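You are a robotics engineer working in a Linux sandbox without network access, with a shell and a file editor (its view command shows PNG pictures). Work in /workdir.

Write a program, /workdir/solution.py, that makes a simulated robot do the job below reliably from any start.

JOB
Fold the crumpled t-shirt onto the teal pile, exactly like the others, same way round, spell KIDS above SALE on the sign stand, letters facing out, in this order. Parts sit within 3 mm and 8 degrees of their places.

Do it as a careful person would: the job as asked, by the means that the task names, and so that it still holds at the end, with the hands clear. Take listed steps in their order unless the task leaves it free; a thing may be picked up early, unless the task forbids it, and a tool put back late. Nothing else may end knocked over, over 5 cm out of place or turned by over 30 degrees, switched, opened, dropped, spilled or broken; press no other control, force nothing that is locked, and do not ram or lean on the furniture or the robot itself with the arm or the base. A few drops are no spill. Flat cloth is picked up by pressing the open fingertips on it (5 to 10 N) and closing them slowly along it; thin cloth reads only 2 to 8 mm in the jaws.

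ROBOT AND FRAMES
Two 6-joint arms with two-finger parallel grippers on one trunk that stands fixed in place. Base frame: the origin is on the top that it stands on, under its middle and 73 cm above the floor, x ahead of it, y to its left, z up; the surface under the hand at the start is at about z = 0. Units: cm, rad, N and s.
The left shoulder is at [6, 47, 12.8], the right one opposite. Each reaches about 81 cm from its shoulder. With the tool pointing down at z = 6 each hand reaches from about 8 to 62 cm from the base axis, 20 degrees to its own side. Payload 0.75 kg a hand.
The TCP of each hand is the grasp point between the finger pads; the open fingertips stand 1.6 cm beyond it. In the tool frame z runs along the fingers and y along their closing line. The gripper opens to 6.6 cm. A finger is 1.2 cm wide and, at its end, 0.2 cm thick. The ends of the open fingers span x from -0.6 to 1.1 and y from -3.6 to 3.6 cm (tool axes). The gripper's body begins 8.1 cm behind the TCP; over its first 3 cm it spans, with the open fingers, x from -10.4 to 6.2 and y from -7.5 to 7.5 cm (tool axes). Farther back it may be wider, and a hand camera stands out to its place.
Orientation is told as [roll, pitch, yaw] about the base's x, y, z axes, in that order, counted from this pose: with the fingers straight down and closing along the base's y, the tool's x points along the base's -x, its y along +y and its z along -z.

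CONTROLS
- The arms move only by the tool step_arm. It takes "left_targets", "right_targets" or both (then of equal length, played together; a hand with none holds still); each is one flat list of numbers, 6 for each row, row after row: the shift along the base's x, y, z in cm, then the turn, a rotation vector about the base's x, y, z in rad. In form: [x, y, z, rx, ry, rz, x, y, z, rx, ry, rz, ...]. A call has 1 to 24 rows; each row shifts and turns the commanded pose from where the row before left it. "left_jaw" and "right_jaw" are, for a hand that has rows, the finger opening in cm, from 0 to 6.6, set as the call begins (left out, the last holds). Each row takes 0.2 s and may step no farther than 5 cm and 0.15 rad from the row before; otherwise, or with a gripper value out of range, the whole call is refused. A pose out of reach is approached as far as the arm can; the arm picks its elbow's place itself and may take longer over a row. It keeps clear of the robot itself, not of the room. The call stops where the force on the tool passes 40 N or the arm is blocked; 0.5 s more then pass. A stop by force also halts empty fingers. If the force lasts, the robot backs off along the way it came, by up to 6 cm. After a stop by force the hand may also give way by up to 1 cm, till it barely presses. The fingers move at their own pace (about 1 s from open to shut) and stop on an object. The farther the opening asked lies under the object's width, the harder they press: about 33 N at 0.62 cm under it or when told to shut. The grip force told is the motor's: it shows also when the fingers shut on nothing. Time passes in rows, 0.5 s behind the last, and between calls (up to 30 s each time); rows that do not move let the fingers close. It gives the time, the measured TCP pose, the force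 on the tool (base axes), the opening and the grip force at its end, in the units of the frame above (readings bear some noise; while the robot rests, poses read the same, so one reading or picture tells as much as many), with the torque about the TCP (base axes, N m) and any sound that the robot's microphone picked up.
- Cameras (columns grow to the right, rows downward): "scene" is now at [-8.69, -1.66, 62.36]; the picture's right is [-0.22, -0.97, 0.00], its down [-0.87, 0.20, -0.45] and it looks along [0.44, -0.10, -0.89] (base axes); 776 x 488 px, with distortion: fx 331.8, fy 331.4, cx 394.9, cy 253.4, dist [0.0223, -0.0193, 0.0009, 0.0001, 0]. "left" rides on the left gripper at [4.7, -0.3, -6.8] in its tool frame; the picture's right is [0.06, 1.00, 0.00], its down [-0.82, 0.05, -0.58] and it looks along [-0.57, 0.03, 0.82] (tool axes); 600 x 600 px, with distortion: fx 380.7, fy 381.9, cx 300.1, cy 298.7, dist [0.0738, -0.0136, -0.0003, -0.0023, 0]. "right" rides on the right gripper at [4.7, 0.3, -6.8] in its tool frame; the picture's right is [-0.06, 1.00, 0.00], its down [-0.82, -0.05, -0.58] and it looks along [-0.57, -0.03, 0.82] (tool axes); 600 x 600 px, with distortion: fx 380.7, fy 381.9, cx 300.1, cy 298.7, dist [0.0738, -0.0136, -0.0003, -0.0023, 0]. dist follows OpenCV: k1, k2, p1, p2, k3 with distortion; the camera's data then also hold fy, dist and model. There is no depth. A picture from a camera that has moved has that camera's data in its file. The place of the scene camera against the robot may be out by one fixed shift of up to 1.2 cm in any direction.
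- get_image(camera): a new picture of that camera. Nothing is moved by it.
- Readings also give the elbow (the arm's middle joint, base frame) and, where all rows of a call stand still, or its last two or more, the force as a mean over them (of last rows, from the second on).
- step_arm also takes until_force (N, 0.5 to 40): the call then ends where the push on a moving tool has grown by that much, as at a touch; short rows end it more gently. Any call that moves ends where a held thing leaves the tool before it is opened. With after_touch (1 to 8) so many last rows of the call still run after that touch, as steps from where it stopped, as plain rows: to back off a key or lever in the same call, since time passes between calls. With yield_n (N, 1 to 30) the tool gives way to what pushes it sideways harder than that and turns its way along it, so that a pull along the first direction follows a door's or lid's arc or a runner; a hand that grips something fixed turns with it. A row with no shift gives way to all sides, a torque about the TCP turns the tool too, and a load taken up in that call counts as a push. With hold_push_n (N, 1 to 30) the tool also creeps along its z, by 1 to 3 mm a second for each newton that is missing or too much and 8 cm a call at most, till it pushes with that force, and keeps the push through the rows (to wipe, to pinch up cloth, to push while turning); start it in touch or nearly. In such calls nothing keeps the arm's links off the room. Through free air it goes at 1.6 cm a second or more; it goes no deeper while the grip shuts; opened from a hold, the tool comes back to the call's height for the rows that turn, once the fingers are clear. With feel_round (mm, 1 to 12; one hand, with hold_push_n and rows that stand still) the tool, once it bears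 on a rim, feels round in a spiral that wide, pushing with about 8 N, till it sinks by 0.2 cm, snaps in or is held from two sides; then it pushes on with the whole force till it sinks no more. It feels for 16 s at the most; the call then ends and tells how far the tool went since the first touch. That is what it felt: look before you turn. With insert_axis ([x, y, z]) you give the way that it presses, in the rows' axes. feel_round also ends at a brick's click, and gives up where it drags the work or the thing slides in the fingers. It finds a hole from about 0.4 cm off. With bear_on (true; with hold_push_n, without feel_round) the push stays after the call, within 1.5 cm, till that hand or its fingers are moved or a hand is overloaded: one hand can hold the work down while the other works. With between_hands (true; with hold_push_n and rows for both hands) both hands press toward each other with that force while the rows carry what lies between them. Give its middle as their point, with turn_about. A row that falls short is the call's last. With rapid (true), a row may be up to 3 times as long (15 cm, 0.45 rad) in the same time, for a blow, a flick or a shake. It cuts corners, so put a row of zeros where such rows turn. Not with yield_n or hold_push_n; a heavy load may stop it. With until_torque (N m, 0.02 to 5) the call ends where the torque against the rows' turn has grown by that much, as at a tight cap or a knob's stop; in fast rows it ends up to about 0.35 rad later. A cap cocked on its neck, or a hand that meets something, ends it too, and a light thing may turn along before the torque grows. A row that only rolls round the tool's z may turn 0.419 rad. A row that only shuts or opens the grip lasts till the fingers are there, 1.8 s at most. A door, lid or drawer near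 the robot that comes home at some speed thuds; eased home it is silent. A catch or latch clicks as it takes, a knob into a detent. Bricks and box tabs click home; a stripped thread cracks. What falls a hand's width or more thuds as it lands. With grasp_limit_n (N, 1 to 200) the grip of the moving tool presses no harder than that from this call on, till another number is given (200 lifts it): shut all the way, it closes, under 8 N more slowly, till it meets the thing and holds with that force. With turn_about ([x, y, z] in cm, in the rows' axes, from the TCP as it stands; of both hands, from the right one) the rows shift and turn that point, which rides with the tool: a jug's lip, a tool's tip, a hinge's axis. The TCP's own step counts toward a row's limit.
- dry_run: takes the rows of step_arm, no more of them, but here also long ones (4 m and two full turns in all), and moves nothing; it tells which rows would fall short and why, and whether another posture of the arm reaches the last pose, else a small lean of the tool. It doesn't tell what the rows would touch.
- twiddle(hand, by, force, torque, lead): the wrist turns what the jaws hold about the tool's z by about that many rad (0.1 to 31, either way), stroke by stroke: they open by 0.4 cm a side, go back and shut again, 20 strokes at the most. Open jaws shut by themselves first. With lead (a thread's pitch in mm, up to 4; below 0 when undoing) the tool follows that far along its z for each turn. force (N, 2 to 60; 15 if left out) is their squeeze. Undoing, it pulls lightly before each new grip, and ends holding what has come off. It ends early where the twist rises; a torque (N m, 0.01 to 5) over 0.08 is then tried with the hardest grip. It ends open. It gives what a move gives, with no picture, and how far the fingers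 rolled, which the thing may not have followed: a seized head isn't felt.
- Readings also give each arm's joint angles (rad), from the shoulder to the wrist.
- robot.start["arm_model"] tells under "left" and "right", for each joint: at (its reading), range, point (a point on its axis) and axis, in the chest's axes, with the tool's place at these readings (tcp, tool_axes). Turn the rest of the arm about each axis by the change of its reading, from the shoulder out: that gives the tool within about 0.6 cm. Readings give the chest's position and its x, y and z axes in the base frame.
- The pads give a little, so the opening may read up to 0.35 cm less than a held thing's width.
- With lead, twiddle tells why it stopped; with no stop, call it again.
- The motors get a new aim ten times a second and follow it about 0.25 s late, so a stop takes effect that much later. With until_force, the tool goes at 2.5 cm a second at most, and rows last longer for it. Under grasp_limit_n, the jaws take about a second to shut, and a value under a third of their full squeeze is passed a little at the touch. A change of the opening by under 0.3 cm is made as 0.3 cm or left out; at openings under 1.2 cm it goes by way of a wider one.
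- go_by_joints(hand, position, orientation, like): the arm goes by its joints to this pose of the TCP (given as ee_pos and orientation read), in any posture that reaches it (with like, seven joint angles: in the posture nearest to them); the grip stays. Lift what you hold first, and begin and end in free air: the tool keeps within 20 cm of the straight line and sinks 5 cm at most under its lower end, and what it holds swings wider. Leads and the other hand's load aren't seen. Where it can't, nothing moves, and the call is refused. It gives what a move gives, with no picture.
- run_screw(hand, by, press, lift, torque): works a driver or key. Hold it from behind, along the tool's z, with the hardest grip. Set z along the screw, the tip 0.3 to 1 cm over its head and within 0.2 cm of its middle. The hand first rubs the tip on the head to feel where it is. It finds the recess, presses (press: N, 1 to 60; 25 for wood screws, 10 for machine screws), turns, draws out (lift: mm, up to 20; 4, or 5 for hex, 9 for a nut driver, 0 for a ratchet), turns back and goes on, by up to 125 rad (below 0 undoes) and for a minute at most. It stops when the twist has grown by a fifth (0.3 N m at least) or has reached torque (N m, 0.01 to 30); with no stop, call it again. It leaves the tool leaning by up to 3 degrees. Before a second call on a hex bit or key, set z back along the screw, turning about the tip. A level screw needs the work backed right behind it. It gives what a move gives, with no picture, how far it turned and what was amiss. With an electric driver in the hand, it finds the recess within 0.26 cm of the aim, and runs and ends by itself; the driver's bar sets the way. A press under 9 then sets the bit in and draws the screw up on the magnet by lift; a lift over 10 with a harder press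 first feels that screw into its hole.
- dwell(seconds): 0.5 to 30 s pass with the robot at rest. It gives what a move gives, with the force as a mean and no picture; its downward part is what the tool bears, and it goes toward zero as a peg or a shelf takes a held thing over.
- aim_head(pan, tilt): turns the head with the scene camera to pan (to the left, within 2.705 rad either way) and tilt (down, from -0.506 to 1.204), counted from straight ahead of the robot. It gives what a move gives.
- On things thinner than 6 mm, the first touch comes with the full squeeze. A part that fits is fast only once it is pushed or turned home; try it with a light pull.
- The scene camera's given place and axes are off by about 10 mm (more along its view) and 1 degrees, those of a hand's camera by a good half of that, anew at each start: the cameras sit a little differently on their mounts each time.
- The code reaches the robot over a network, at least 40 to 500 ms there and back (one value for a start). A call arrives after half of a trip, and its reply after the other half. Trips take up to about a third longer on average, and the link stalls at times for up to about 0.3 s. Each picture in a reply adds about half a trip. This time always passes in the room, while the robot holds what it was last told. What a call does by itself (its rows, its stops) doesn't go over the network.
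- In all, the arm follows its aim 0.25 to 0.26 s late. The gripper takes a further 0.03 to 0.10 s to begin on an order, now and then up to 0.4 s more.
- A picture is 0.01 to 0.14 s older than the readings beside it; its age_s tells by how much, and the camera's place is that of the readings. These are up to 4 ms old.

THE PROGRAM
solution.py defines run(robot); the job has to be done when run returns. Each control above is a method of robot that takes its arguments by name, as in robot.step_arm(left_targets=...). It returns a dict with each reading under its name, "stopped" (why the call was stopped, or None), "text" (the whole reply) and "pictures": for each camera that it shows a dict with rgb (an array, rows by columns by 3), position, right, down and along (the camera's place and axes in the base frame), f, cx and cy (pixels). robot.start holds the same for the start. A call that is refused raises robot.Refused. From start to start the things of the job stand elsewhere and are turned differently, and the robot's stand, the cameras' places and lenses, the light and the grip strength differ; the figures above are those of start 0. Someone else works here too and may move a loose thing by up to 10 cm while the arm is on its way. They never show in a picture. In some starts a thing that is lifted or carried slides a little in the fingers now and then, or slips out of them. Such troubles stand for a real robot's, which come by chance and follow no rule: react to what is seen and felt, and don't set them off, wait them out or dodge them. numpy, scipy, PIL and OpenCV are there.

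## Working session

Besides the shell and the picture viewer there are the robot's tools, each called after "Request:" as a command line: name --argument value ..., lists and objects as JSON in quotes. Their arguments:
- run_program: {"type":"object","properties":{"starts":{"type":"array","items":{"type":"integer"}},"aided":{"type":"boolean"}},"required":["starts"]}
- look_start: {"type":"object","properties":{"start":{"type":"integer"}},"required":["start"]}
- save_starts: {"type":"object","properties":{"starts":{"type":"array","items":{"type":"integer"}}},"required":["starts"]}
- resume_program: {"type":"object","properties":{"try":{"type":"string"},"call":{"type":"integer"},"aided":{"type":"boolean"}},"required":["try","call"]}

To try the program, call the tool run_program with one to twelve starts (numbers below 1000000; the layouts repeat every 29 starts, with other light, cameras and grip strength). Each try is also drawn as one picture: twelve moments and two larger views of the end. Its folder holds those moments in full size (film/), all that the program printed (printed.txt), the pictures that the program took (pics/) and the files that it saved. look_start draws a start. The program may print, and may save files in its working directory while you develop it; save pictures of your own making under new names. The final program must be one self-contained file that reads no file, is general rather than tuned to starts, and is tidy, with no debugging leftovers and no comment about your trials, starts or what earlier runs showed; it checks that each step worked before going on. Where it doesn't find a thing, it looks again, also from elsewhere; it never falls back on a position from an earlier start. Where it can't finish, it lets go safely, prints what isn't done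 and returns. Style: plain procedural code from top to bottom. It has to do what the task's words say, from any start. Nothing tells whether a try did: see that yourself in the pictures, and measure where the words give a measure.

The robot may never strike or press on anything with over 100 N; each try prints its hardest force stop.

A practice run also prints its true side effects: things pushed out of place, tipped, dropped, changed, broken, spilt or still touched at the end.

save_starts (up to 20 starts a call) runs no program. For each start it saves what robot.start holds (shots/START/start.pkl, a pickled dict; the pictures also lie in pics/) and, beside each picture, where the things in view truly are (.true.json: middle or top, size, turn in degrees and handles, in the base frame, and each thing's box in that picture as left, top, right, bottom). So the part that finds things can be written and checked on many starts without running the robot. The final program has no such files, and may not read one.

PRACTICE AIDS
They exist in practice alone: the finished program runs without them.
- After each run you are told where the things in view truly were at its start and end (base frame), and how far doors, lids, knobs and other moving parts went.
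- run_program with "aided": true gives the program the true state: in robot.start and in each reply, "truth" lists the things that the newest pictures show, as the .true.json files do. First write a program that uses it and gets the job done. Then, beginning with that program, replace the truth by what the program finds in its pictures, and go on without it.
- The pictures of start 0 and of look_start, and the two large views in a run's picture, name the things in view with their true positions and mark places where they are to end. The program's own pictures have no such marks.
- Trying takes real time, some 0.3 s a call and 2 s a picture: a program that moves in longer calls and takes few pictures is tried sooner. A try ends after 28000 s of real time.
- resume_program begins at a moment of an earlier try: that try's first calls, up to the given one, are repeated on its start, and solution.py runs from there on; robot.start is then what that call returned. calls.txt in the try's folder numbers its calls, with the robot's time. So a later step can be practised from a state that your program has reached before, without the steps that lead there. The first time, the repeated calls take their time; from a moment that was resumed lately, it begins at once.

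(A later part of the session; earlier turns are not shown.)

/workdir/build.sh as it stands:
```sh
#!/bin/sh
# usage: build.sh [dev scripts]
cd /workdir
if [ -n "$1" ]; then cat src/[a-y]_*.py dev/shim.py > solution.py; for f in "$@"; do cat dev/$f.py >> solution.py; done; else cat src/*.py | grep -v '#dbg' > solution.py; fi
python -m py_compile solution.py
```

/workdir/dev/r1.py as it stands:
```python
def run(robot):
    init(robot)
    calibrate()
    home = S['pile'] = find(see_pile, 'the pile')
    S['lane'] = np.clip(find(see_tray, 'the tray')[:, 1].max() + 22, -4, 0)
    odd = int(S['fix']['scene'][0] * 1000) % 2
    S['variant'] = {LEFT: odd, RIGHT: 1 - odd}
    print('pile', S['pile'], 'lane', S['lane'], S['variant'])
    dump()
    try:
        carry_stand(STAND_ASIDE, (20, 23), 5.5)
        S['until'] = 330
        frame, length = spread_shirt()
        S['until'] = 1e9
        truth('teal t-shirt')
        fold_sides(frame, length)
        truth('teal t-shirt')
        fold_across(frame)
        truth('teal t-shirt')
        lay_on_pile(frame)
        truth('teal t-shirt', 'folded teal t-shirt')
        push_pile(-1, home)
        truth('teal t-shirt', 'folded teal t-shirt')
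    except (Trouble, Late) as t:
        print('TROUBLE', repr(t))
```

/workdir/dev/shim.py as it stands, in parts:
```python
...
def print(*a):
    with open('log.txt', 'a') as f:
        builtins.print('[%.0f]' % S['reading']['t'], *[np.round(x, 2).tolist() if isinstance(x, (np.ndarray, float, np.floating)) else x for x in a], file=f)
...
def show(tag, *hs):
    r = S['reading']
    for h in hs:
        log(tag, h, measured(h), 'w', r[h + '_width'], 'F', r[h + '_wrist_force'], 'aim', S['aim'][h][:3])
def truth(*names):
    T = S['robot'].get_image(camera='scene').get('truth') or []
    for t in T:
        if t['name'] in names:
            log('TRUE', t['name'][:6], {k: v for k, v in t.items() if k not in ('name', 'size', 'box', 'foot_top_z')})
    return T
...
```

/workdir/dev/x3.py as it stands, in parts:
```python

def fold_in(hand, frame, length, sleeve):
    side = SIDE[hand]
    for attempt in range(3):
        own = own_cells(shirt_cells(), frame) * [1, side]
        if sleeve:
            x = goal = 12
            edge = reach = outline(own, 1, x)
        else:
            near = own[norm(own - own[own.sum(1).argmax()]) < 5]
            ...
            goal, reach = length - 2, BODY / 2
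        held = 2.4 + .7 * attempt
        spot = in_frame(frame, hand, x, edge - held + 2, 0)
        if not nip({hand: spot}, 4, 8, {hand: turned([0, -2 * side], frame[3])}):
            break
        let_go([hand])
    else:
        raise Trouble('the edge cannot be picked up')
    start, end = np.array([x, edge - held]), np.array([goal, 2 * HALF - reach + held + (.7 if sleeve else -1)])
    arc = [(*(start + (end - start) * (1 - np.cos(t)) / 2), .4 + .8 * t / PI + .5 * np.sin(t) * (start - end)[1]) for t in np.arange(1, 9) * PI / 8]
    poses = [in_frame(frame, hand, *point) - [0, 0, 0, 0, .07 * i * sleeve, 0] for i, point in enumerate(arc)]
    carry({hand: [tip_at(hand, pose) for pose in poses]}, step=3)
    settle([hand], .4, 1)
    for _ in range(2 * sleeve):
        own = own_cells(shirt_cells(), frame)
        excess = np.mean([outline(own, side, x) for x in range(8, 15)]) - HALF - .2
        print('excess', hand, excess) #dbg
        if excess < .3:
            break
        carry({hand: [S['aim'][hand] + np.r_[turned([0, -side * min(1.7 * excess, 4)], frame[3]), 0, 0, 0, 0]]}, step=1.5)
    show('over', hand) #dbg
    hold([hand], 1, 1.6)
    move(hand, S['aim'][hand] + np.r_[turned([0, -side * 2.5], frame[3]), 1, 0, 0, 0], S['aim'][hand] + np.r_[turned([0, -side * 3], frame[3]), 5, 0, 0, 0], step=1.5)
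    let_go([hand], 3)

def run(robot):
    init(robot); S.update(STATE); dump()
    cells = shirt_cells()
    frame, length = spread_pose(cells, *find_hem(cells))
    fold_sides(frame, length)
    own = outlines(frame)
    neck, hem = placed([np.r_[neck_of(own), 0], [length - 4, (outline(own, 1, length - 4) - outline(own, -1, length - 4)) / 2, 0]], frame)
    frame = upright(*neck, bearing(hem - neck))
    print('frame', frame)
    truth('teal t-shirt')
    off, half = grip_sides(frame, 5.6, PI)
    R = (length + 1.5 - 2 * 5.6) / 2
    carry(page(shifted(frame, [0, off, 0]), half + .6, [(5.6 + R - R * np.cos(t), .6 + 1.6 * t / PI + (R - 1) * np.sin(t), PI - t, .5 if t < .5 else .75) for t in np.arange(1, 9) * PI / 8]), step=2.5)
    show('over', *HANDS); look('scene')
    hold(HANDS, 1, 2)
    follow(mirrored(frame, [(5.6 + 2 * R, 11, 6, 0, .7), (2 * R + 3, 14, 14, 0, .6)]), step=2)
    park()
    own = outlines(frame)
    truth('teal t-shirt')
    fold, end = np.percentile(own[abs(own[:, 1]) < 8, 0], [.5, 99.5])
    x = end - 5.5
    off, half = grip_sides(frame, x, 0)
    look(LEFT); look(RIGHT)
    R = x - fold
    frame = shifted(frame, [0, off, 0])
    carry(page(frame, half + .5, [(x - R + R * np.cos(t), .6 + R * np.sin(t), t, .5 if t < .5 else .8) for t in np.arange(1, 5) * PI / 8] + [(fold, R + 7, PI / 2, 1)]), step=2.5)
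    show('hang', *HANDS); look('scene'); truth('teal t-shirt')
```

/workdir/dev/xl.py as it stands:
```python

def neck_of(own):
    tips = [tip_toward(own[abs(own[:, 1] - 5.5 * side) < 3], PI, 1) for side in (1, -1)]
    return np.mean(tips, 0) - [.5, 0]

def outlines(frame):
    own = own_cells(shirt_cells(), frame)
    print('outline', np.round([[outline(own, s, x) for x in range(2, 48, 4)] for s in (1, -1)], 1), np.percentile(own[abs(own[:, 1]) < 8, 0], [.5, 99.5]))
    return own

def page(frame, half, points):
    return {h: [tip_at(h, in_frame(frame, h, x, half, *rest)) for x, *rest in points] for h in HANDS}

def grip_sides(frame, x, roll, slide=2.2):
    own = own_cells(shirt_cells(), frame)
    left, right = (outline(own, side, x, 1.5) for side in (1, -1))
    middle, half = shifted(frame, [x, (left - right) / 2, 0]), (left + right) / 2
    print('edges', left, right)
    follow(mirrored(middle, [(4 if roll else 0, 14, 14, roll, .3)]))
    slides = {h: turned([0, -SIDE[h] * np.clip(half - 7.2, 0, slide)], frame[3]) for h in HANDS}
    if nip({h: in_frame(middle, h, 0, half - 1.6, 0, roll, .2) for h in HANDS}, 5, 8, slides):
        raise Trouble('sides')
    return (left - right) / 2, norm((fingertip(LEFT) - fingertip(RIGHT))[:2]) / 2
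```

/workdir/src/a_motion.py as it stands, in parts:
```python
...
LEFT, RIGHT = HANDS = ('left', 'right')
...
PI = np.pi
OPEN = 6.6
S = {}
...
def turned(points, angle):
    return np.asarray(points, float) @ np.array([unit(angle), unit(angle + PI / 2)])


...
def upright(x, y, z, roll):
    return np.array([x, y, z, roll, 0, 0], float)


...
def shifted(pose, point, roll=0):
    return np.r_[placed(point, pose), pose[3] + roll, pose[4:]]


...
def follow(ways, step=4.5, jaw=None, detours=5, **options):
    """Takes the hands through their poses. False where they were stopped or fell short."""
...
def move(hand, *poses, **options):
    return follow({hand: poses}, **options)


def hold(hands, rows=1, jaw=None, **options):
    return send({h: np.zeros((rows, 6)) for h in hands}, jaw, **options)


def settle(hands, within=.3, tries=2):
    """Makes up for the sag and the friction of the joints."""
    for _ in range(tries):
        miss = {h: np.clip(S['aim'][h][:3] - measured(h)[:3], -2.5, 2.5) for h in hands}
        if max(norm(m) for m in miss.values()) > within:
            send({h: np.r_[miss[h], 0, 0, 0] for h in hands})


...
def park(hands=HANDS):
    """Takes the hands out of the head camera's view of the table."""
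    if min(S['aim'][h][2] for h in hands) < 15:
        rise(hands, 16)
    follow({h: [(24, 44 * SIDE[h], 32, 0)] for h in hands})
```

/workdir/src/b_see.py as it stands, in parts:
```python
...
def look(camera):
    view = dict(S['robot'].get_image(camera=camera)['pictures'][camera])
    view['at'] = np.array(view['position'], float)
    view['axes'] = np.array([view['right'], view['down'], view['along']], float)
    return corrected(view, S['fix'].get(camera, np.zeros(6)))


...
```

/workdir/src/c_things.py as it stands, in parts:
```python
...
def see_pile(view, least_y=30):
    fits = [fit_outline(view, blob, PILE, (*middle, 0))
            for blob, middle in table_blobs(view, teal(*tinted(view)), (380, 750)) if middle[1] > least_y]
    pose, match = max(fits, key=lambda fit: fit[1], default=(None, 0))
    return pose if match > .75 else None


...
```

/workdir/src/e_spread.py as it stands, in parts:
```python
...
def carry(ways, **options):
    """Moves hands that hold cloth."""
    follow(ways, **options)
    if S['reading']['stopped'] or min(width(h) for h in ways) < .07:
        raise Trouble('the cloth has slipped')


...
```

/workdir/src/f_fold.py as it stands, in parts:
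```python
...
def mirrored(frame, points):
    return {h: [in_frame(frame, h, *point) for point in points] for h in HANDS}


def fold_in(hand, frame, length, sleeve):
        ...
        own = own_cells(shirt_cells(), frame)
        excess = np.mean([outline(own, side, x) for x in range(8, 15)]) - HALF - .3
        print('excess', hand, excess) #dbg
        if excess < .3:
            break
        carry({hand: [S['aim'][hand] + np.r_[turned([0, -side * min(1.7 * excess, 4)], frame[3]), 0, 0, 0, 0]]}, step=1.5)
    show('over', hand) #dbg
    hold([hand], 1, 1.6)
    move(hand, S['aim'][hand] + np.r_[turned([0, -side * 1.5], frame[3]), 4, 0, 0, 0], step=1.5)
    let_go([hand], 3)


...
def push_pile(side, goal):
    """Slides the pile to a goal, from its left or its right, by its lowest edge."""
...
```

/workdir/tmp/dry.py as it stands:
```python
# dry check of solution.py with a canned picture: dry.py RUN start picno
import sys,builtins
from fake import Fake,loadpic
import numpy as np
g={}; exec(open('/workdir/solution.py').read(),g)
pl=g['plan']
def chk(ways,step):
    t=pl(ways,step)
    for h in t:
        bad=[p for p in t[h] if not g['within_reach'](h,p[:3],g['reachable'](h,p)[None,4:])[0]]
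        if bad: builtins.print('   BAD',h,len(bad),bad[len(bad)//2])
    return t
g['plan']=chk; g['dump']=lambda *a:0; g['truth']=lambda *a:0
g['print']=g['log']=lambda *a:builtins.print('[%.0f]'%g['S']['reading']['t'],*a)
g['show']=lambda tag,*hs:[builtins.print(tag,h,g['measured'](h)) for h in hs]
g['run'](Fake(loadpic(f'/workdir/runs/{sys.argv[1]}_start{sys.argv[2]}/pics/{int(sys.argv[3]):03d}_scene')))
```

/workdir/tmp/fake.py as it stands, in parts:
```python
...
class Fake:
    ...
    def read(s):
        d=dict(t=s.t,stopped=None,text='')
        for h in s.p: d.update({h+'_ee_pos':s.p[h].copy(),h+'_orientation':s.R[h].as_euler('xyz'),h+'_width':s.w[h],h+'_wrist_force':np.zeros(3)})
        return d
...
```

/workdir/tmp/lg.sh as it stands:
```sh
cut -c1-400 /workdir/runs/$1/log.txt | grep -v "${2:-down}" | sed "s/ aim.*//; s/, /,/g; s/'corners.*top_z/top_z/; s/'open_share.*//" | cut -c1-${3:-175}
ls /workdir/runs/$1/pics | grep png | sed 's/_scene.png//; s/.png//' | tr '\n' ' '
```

View /workdir/tmp/m.png

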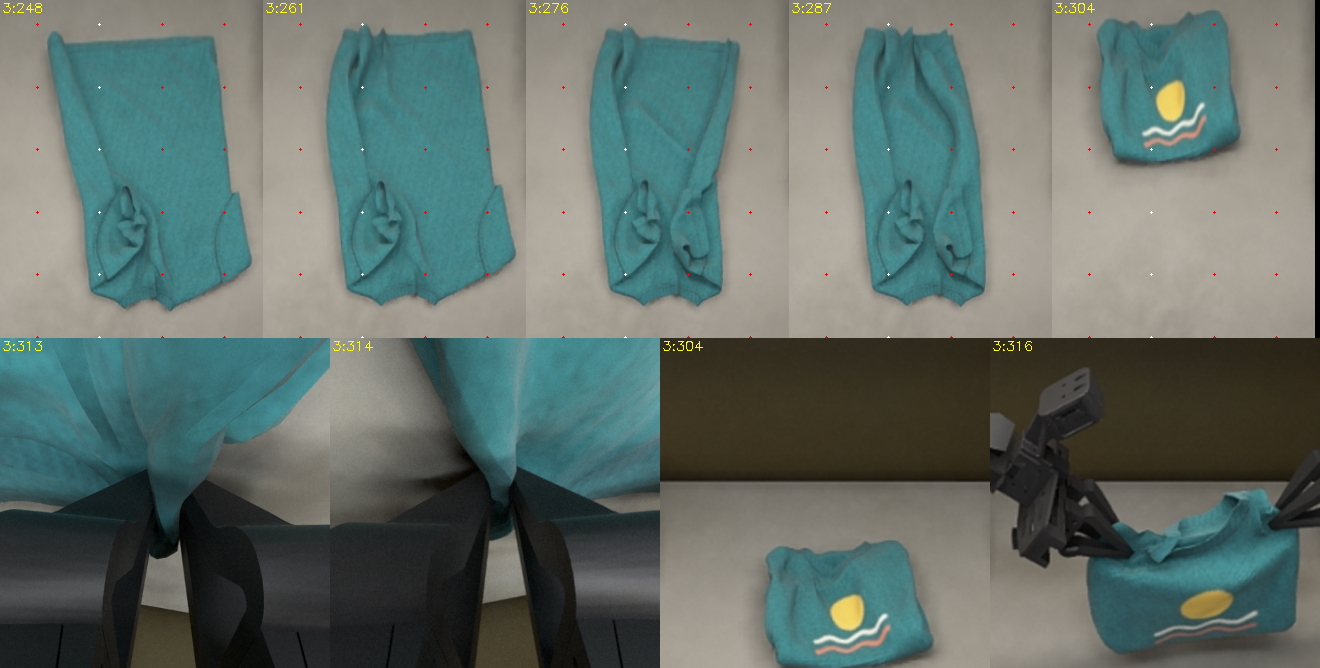

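```bash
cd /workdir
python - <<'E'
s=open('dev/x3.py').read()
s=s.replace("(.7 if sleeve else -1)","(.7 if sleeve else .3)")
s=s.replace("    move(hand, S['aim'][hand] + np.r_[turned([0, -side * 2.5], frame[3]), 1, 0, 0, 0], S['aim'][hand] + np.r_[turned([0, -side * 3], frame[3]), 5, 0, 0, 0], step=1.5)","    move(hand, S['aim'][hand] + np.r_[turned([0, -side * 1.5], frame[3]), 4, 0, 0, 0], step=1.5)")
s=s.replace("def fold_in","HALF = 8.7\n\ndef fold_in")
s=s[:s.index("    fold, end =")]
s+='''    home = S['pile']
    push_pile(1, upright(min(home[0], 32), 20, 0, 0))
    S['pile'] = pile = see_pile(look('scene'), 10)
    print('pile', pile); truth('folded teal t-shirt')
    fold, end = np.percentile(own[abs(own[:, 1]) < 8, 0], [.5, 99.5]) - [.7, 1.4]
    x = end - 4.1
    off, half = grip_sides(frame, x, 0)
    R = x - fold
    frame = shifted(frame, [0, off, 0])
    carry(page(frame, half + .5, [(x - R + R * np.cos(t), .6 + R * np.sin(t), t, .5 if t < .5 else .8) for t in np.arange(1, 5) * PI / 8] + [(fold, R + 7.5, PI / 2, 1)]), step=2.5)
    start = -(end - fold) / 2
    carry(page(pile, half + .5, [(start + .5, R + 7.5, PI / 2, 1)]), step=2.5)
    settle(HANDS, tries=1)
    show('hang', *HANDS); look('scene'); truth('teal t-shirt')
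    carry(page(pile, half + .5, [(start + .5, R + 4, PI / 2, 1)] + [(start + R * np.cos(t) * (1 - .1 * np.sin(2 * t)), 6.2 + (R - 2.5) * np.sin(t) * (1 - .1 * np.sin(2 * t)), t, .9 if t else .7) for t in np.arange(3, -1, -1) * PI / 8]), step=2)
    settle(HANDS, tries=1)
    show('laid', *HANDS); look('scene')
    hold(HANDS, 1, 2)
    follow(mirrored(pile, [(start + R, 11, 9.5, 0, .7), (start + R - 2, 14, 16, 0, .6)]), step=2)
    park()
    truth('teal t-shirt', 'folded teal t-shirt')
    move(LEFT, (pile[0] + 3, pile[1], 26, 0)); look(LEFT)
    park()
'''
open('dev/x4.py','w').write(s)
E
./build.sh st3 xl x4; cd tmp; sed -i 's/^g\[.run.\]/if len(sys.argv)>4: exec(sys.argv[4],g)\n&/' dry.py; python dry.py 029 3 217 "see_pile=lambda v,y:upright(32,20,0,0);grip_sides=lambda *a:(0,6.5)" | grep 'BAD\|rror\|hang\|laid'
```

```text
hang left [11.38 28.35 46.51 -1.57 -0.   -1.  ]
hang right [11.86 11.48 45.69  1.57 -0.38  1.4 ]
laid left [49.02 28.03  7.42  0.    0.   -0.7 ]
laid right [48.64 11.72  7.08  0.    0.22  0.9 ]
```

Request:
resume_program --try "029_start3" --call 194 --aided true

```text
start 3: the program ran to its end; ended at 479 s after 116 calls; force stops 1, the hardest at 40 N; side effects: sale tee pile was pushed out of place; picture: runs/033_start3/film.png
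truly, at the start (base frame, cm): teal t-shirt middle [32.8, -4.9, 3.0], its own corners (two of the hem, then the upper outer ends) [[32.0, 2.2, 0.2], [32.6, -3.3, 0.1], [22.6, -8.5, 0.1], [40.3, 1.1, 0.1]], the middle of its top edge [30.1, -13.6, 0.4], 20% lying open; sign stand middle [36.2, 25.8, 2.7], turned -87.0 degrees; letter block middle [39.9, -35.4, 2.0], turned -87.0 degrees; letter block middle [33.1, -40.6, 2.0], turned -87.0 degrees; letter block middle [39.9, -45.8, 2.0], turned -99.0 degrees; letter block middle [33.1, -30.2, 2.0], turned -83.0 degrees; letter block middle [27.8, -43.1, 1.5], turned -61.0 degrees; letter block middle [39.9, -40.6, 2.0], turned -83.0 degrees; letter block middle [33.1, -35.4, 2.0], turned -99.0 degrees; letter block middle [39.9, -30.2, 2.0], turned -99.0 degrees; folded teal t-shirt middle [31.9, 46.6, 3.1], turned -88.0 degrees; folded teal t-shirt middle [32.3, 46.3, 1.0], turned -89.0 degrees; letter tray middle [36.5, -38.0, 0.6], turned -90.0 degrees; sorting tub middle [56.5, 42.0, 3.0], turned -90.0 degrees; orange shorts middle [56.7, -42.9, 3.6], its own corners (two of the hem, then the upper outer ends) [[61.5, -46.9, 0.5], [59.5, -35.9, 0.5], [61.8, -34.2, 3.0], [65.8, -47.2, 0.9]], the middle of its top edge [57.5, -34.4, 4.9], 19% lying open; sorting tub middle [56.5, -42.0, 3.0], turned -90.0 degrees
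truly, at the end (base frame, cm): teal t-shirt middle [28.1, 25.8, 5.5], its own corners (two of the hem, then the upper outer ends) [[38.4, 30.9, 5.0], [31.6, 30.9, 4.2], [33.2, 11.2, 0.3], [29.0, 32.1, 5.9]], the middle of its top edge [39.9, 24.6, 4.6], 33% lying open; sign stand middle [10.8, 27.9, 2.7], turned -90.0 degrees; letter block middle [39.9, -35.4, 2.0], turned -87.0 degrees; letter block middle [33.1, -40.6, 2.0], turned -87.0 degrees; letter block middle [39.9, -45.8, 2.0], turned -99.0 degrees; letter block middle [33.1, -30.2, 2.0], turned -83.0 degrees; letter block middle [27.8, -43.1, 1.5], turned -61.0 degrees; letter block middle [39.9, -40.6, 2.0], turned -83.0 degrees; letter block middle [33.1, -35.4, 2.0], turned -99.0 degrees; letter block middle [39.9, -30.2, 2.0], turned -99.0 degrees; letter tray middle [36.5, -38.0, 0.6], turned -90.0 degrees; folded teal t-shirt middle [30.9, 23.2, 3.1], turned -94.0 degrees; folded teal t-shirt middle [30.9, 22.7, 1.0], turned -95.0 degrees; orange shorts middle [56.7, -42.9, 3.6], its own corners (two of the hem, then the upper outer ends) [[61.5, -46.9, 0.5], [59.5, -35.9, 0.5], [61.8, -34.2, 3.0], [65.8, -47.2, 0.9]], the middle of its top edge [57.5, -34.4, 4.9], 19% lying open; sorting tub middle [56.5, 42.0, 3.0], turned -90.0 degrees; sorting tub middle [56.5, -42.0, 3.0], turned -90.0 degrees
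```

```bash
cd /workdir/tmp; sh lg.sh 033_start3 'down\|over\|pose\|hem'
```

```text
[311] nip left [25.08,12.98,2.23,0.07,0.01,0.01] w 0.28 F [-1.2,5.0,6.1]
[315] excess left 0.54
[316] excess left -0.22
[333] nip left [56.24,5.77,2.01,0.07,0.5,0.03] w 0.48 F [-6.5,8.2,4.4]
[350] nip right [26.96,-21.23,2.01,0.07,-0.0,-0.01] w 0.0 F [-1.3,-3.9,6.5]
[364] nip right [27.25,-18.51,2.01,0.07,0.0,0.01] w 0.39 F [-2.6,-3.8,8.3]
[366] excess right 0.39
[367] excess right -0.04
[383] nip right [55.72,-16.46,1.81,0.08,-0.0,0.0] w 0.22 F [-8.7,-6.5,4.8]
[399] outline [[7.5,9.5,9.5,9.6,9.6,9.8,10.1,10.3,10.7,10.4,9.9,9.1],[8.8,9.1,9.2,9.0,9.3,9.6,9.6,9.6,9.7,9.7,9.2,0.0]] [1.71,44.99]
[399] frame [15.07,-6.16,0.0,0.08,0.0,0.0]
[399] TRUE teal t {'centre': [34.8,-4.3,0.8],top_z': 5.3,'own_corners': [[57.2,4.0,0.6],[55.5,-7.5,1.8],[22.1,-12.4,1.0],[26.9,-2.9,1.4]],'lies_open': 0.55,'neck': [15.5,-5.6,
[399] edges 9.51 9.2
[412] nip left [20.19,0.72,2.59,-3.05,0.02,-0.19] w 0.39 F [-0.9,4.4,4.5]
[412] nip right [21.19,-11.96,1.98,3.23,-0.03,0.19] w 0.36 F [-1.1,-3.9,7.2]
[427] outline [[0.0,0.0,0.0,0.0,0.0,0.0,11.3,11.5,11.6,11.6,11.6,10.7],[0.0,0.0,0.0,0.0,0.0,0.0,9.9,9.9,12.0,12.5,11.5,9.1]] [23.85,48.43]
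[427] TRUE teal t {'centre': [48.0,-2.3,1.4],top_z': 4.5,'own_corners': [[56.7,6.1,0.7],[55.8,-6.4,1.6],[53.9,-11.9,3.6],[47.4,4.3,1.9]],'lies_open': 0.32,'neck': [59.4,-0.6,0
[436] STOP stopped in row 7 (left hand): F at 40 N  [] [32.73,51.66,2.08,1.57,-0.01,-0.44]
[436] pushed left [32.73,51.66,2.08,1.57,-0.01,-0.44] w 6.61 F [-1.2,0.4,0.3]
[443] pile [31.51,22.63,0.0,-0.04,0.0,0.0]
[443] TRUE folded {'centre': [30.9,23.2,3.1],'yaw': -94.0,'tilt': 0}
[443] TRUE folded {'centre': [30.9,22.7,1.0],'yaw': -95.0,'tilt': 0}
[443] edges 11.51 11.1
[453] nip left [56.45,5.83,2.73,0.07,0.31,-0.18] w 0.7 F [-4.9,4.0,3.3]
[453] nip right [57.56,-10.66,2.08,0.08,0.22,0.2] w 0.2 F [-4.1,-2.8,0.6]
[462] hang left [20.49,33.02,28.25,-1.61,-0.06,-1.01] w 0.62 F [1.7,-0.1,2.2]
[462] hang right [19.95,13.57,28.27,1.52,0.03,0.99] w 0.22 F [0.9,1.8,2.2]
[462] TRUE teal t {'centre': [19.6,26.9,16.1],top_z': 29.0,'own_corners': [[19.6,31.9,25.3],[31.4,30.8,4.3],[23.5,11.2,16.7],[18.7,33.4,17.7]],'lies_open': 0.18,'neck': [21.3,
[467] laid left [39.89,31.79,7.35,-0.04,-0.03,-0.71] w 0.62 F [-3.7,0.2,-1.0]
[467] laid right [38.81,12.76,7.45,-0.04,0.03,0.69] w 0.2 F [-6.6,-9.2,-0.3]
[474] TRUE teal t {'centre': [28.1,25.8,5.5],top_z': 9.3,'own_corners': [[38.4,30.9,5.0],[31.6,30.9,4.2],[33.2,11.2,0.3],[29.0,32.1,5.9]],'lies_open': 0.33,'neck': [39.9,24.6,
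[474] TRUE folded {'centre': [30.9,23.2,3.1],'yaw': -94.0,'tilt': 0}
[474] TRUE folded {'centre': [30.9,22.7,1.0],'yaw': -95.0,'tilt': 0}
230 231 232 240 242 248 261 269 276 278 284 298 299 300 310 315 316 325 326 327 337 338 341 345 347_left 
```

```bash
cd /workdir; ls; ls src dev tmp | head -120; wc -l src/*.py dev/xl.py dev/x4.py dev/shim.py; cat src/a_motion.py
```

```text
__pycache__
build.sh
dev
pics
runs
shots
solution.py
src
start0
tmp
dev:
e1.py
e10.py
e11.py
e12.py
e13.py
e14.py
e15.py
e16.py
e17.py
e18.py
e19.py
e2.py
e20.py
e21.py
e22.py
e3.py
e4.py
e5.py
e6.py
e7.py
e8.py
e9.py
g1.py
lib0.py
lib1.py
lib2.py
r1.py
shim.py
st20.py
st3.py
x1.py
x2.py
x3.py
x4.py
xl.py

src:
a_motion.py
b_see.py
c_things.py
d_stand.py
e_spread.py
f_fold.py

tmp:
cl.py
common.py
dev.py
dry.py
fake.py
fit0.py
fit1.py
fits.pkl
lg.sh
m.png
m0.png
m1.png
m2.png
m3.png
m4.png
mont.py
nips.py
raw.py
show.py
t.py
t2.py
top.py
tops.py
tops2.py
  218 src/a_motion.py
  134 src/b_see.py
  153 src/c_things.py
   59 src/d_stand.py
  261 src/e_spread.py
  131 src/f_fold.py
   23 dev/xl.py
   80 dev/x4.py
   32 dev/shim.py
 1091 total
import itertools
import re
import cv2
import numpy as np
from scipy.ndimage import binary_fill_holes, gaussian_filter1d
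from scipy.optimize import least_squares, minimize
from scipy.spatial.transform import Rotation as Rot

# Lengths are in cm and angles in rad. A pose is (x, y, z, roll, lean x, lean y): the roll about
# a thing's own z, and the way in which its underside leans from straight down. A hand's fingers
# point along its own -z and close along its y, and its camera rides on its -x side.
LEFT, RIGHT = HANDS = ('left', 'right')
SIDE = {LEFT: 1, RIGHT: -1}
OTHER = {LEFT: RIGHT, RIGHT: LEFT}
SHOULDER = {h: np.array([6., 47. * SIDE[h], 12.8]) for h in HANDS}
PI = np.pi
OPEN = 6.6
S = {}


class Trouble(Exception):
    """A step has not worked."""


# ---------------------------------------------------------------- geometry

def wrap(angle, period=2 * PI):
    return (angle + period / 2) % period - period / 2


def unit(angle):
    return np.array([np.cos(angle), np.sin(angle)])


def bearing(v):
    return np.arctan2(v[1], v[0])


def turned(points, angle):
    return np.asarray(points, float) @ np.array([unit(angle), unit(angle + PI / 2)])


def norm(v):
    return np.linalg.norm(v, axis=-1)


def attitude(pose):
    return Rot.from_rotvec([pose[5], -pose[4], 0]) * Rot.from_euler('z', pose[3])


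def pose_of(point, turn, near):
    down = turn.apply([0, 0, -1])
    lean = unit(bearing(down)) * np.arccos(np.clip(-down[2], -1, 1))
    roll = (attitude([0, 0, 0, 0, *lean]).inv() * turn).as_rotvec()[2]
    return np.r_[point, near + wrap(roll - near), lean]


def upright(x, y, z, roll):
    return np.array([x, y, z, roll, 0, 0], float)


def placed(points, pose):
    """Points of a thing's own frame, in the base frame."""
    return np.asarray(points, float) @ attitude(pose).as_matrix().T + pose[:3]


def local(points, pose):
    return (np.asarray(points, float) - pose[:3]) @ attitude(pose).as_matrix()


def shifted(pose, point, roll=0):
    return np.r_[placed(point, pose), pose[3] + roll, pose[4:]]


# ---------------------------------------------------------------- moving the arms

def azimuth(hand, point):
    return bearing(np.asarray(point[:2]) - SHOULDER[hand][:2])


def roll_for(hand, point, closing):
    """The roll nearest to the arm's own at which the fingers close along a bearing."""
    return azimuth(hand, point) + wrap(closing - PI / 2 - azimuth(hand, point), PI)


def measured(hand):
    point = S['reading'][hand + '_ee_pos']
    near = S['aim'][hand][3] if hand in S['aim'] else azimuth(hand, point)
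    return pose_of(point, Rot.from_euler('xyz', S['reading'][hand + '_orientation']), near)


def width(hand):
    return S['reading'][hand + '_width']


def pointing(lean):
    angle = norm(lean)[..., None]
    return np.concatenate([lean * np.sinc(angle / PI), -np.cos(angle)], -1)


def within_reach(hand, point, leans):
    """Which leans the arm can take at a point, clear of the trunk and with its elbow kept in."""
    fingers = pointing(leans)
    wrist = point - 20 * fingers - SHOULDER[hand]
    span, way = norm(wrist), np.arctan2(wrist[:, 1], wrist[:, 0])
    slope = np.arcsin(wrist[:, 2] / span) + np.arccos(np.minimum((span ** 2 + 30.6 ** 2 - 30 ** 2) / (61.2 * span), 1))
    elbow = 30.6 * np.c_[np.cos(slope) * np.cos(way), np.cos(slope) * np.sin(way), np.sin(slope)]
    forearm = (wrist - elbow) / 30
    under = np.cross(np.c_[-np.sin(way), np.cos(way), 0 * way], forearm)
    return ((span > 14) & (span < np.interp(point[2], (10, 45), (58.5, 54))) & (wrist[:, 0] > 1.8 + .235 * abs(wrist[:, 1]))
            & (slope > .2) & (elbow[:, 1] + SHOULDER[hand][1] > min(-49, point[1]))
            & ((forearm * fingers).sum(1) > np.cos(2.11)) & ((under * fingers).sum(1) > .1))


def reachable(hand, pose):
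    """The pose with the nearest lean that the arm can take."""
    if within_reach(hand, pose[:3], pose[None, 4:])[0]:
        return pose
    lean = pose[4:]
    for span in (2.2, .2, .03):
        leans = lean + np.mgrid[-1:1:61j, -1:1:61j].reshape(2, -1).T * span
        leans = leans[within_reach(hand, pose[:3], leans)]
        if len(leans):
            lean = leans[norm(leans - pose[4:]).argmin()]
    return np.r_[pose[:4], lean]


def tip_at(hand, pose):
    """The pose that brings the fingertips, rather than the TCP, to a place."""
    pose = np.array(pose, float)
    return np.r_[pose[:3] - 1.6 * pointing(reachable(hand, pose)[4:]), pose[3:]]


def fingertip(hand):
    return placed([0, 0, -1.6], measured(hand))


def rows_of(track):
    axes = Rot.concatenate([attitude(pose) for pose in track])
    return np.c_[np.diff(track[:, :3], axis=0), (axes[1:] * axes[:-1].inv()).as_rotvec()]


def plan(ways, step):
    """Cuts each hand's way into poses one row apart, the hands keeping in time."""
    tracks = {h: S['aim'][h][None] for h in ways}
    for goals in zip(*ways.values()):
        legs = {}
        for h, goal in zip(ways, goals):
            start = tracks[h][-1]
            end = reachable(h, np.r_[goal, [start[3], 0, 0][len(goal) - 3:]].astype(float))
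            legs[h] = np.linspace(start, end, 2 + int(max(norm(end[:3] - start[:3]) / 4, norm(end[3:] - start[3:]) / .3)))
        marks = np.linspace(0, 1, max(len(leg) for leg in legs.values()))
        for h, leg in legs.items():
            legs[h] = np.array([reachable(h, p) if 0 < m < 1 else p for m, p in zip(marks, np.linspace(leg[0], leg[-1], len(marks)))])
        effort = [np.maximum(norm(d[:, :3]) / step, (abs(d[:, 3]) ** 2 + norm(d[:, 4:]) ** 2) ** .5 / .135)
                  for d in (np.diff(leg, axis=0) for leg in legs.values())]
        clock = np.r_[0, np.cumsum(np.max(effort, 0) + 1e-6)]
        for count in range(int(np.ceil(clock[-1] - .001)) or 1, 400):
            ticks = np.linspace(0, clock[-1], count + 1)
            cut = {h: np.array([np.interp(ticks, clock, column) for column in leg.T]).T for h, leg in legs.items()}
            if all(norm(rows_of(c)[:, 3:]).max() < .149 for c in cut.values()):
                break
        tracks = {h: np.r_[tracks[h], cut[h][1:]] for h in ways}
    return tracks


def send(rows, jaw=None, **options):
    for h in rows:
        options[h + '_targets'] = [float(v) for v in np.ravel(rows[h])]
        if jaw is not None:
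            options[h + '_jaw'] = jaw
    S['reading'] = S['robot'].step_arm(**options)
    return S['reading']


def follow(ways, step=4.5, jaw=None, detours=5, **options):
    """Takes the hands through their poses. False where they were stopped or fell short."""
    tracks = plan(ways, step)
    last = len(next(iter(tracks.values()))) - 1
    for first in range(0, last, 24):
        reply = send({h: rows_of(tracks[h][first:first + 25]) for h in ways}, jaw, **options)
        short = re.search(r'as far as the arm can: row (\d+)', reply['text'])
        if reply['stopped'] or short:
            S['aim'].update({h: measured(h) for h in ways})
            done = first + int(short[1]) if short else last
            if reply['stopped'] or done >= last or not detours:
                return False
            rest = {h: tracks[h][min(done + 2, last):] for h in ways}
            return follow(rest, 4.99, jaw, detours - 1, **options)
    S['aim'].update({h: tracks[h][-1] for h in ways})
    return True


def move(hand, *poses, **options):
    return follow({hand: poses}, **options)


def hold(hands, rows=1, jaw=None, **options):
    return send({h: np.zeros((rows, 6)) for h in hands}, jaw, **options)


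def settle(hands, within=.3, tries=2):
    """Makes up for the sag and the friction of the joints."""
    for _ in range(tries):
        miss = {h: np.clip(S['aim'][h][:3] - measured(h)[:3], -2.5, 2.5) for h in hands}
        if max(norm(m) for m in miss.values()) > within:
            send({h: np.r_[miss[h], 0, 0, 0] for h in hands})


def rise(hands, height, **options):
    return follow({h: [S['aim'][h] + [0, 0, max(0, height - S['aim'][h][2]), 0, 0, 0]] for h in hands}, **options)


def park(hands=HANDS):
    """Takes the hands out of the head camera's view of the table."""
    if min(S['aim'][h][2] for h in hands) < 15:
        rise(hands, 16)
    follow({h: [(24, 44 * SIDE[h], 32, 0)] for h in hands})
```

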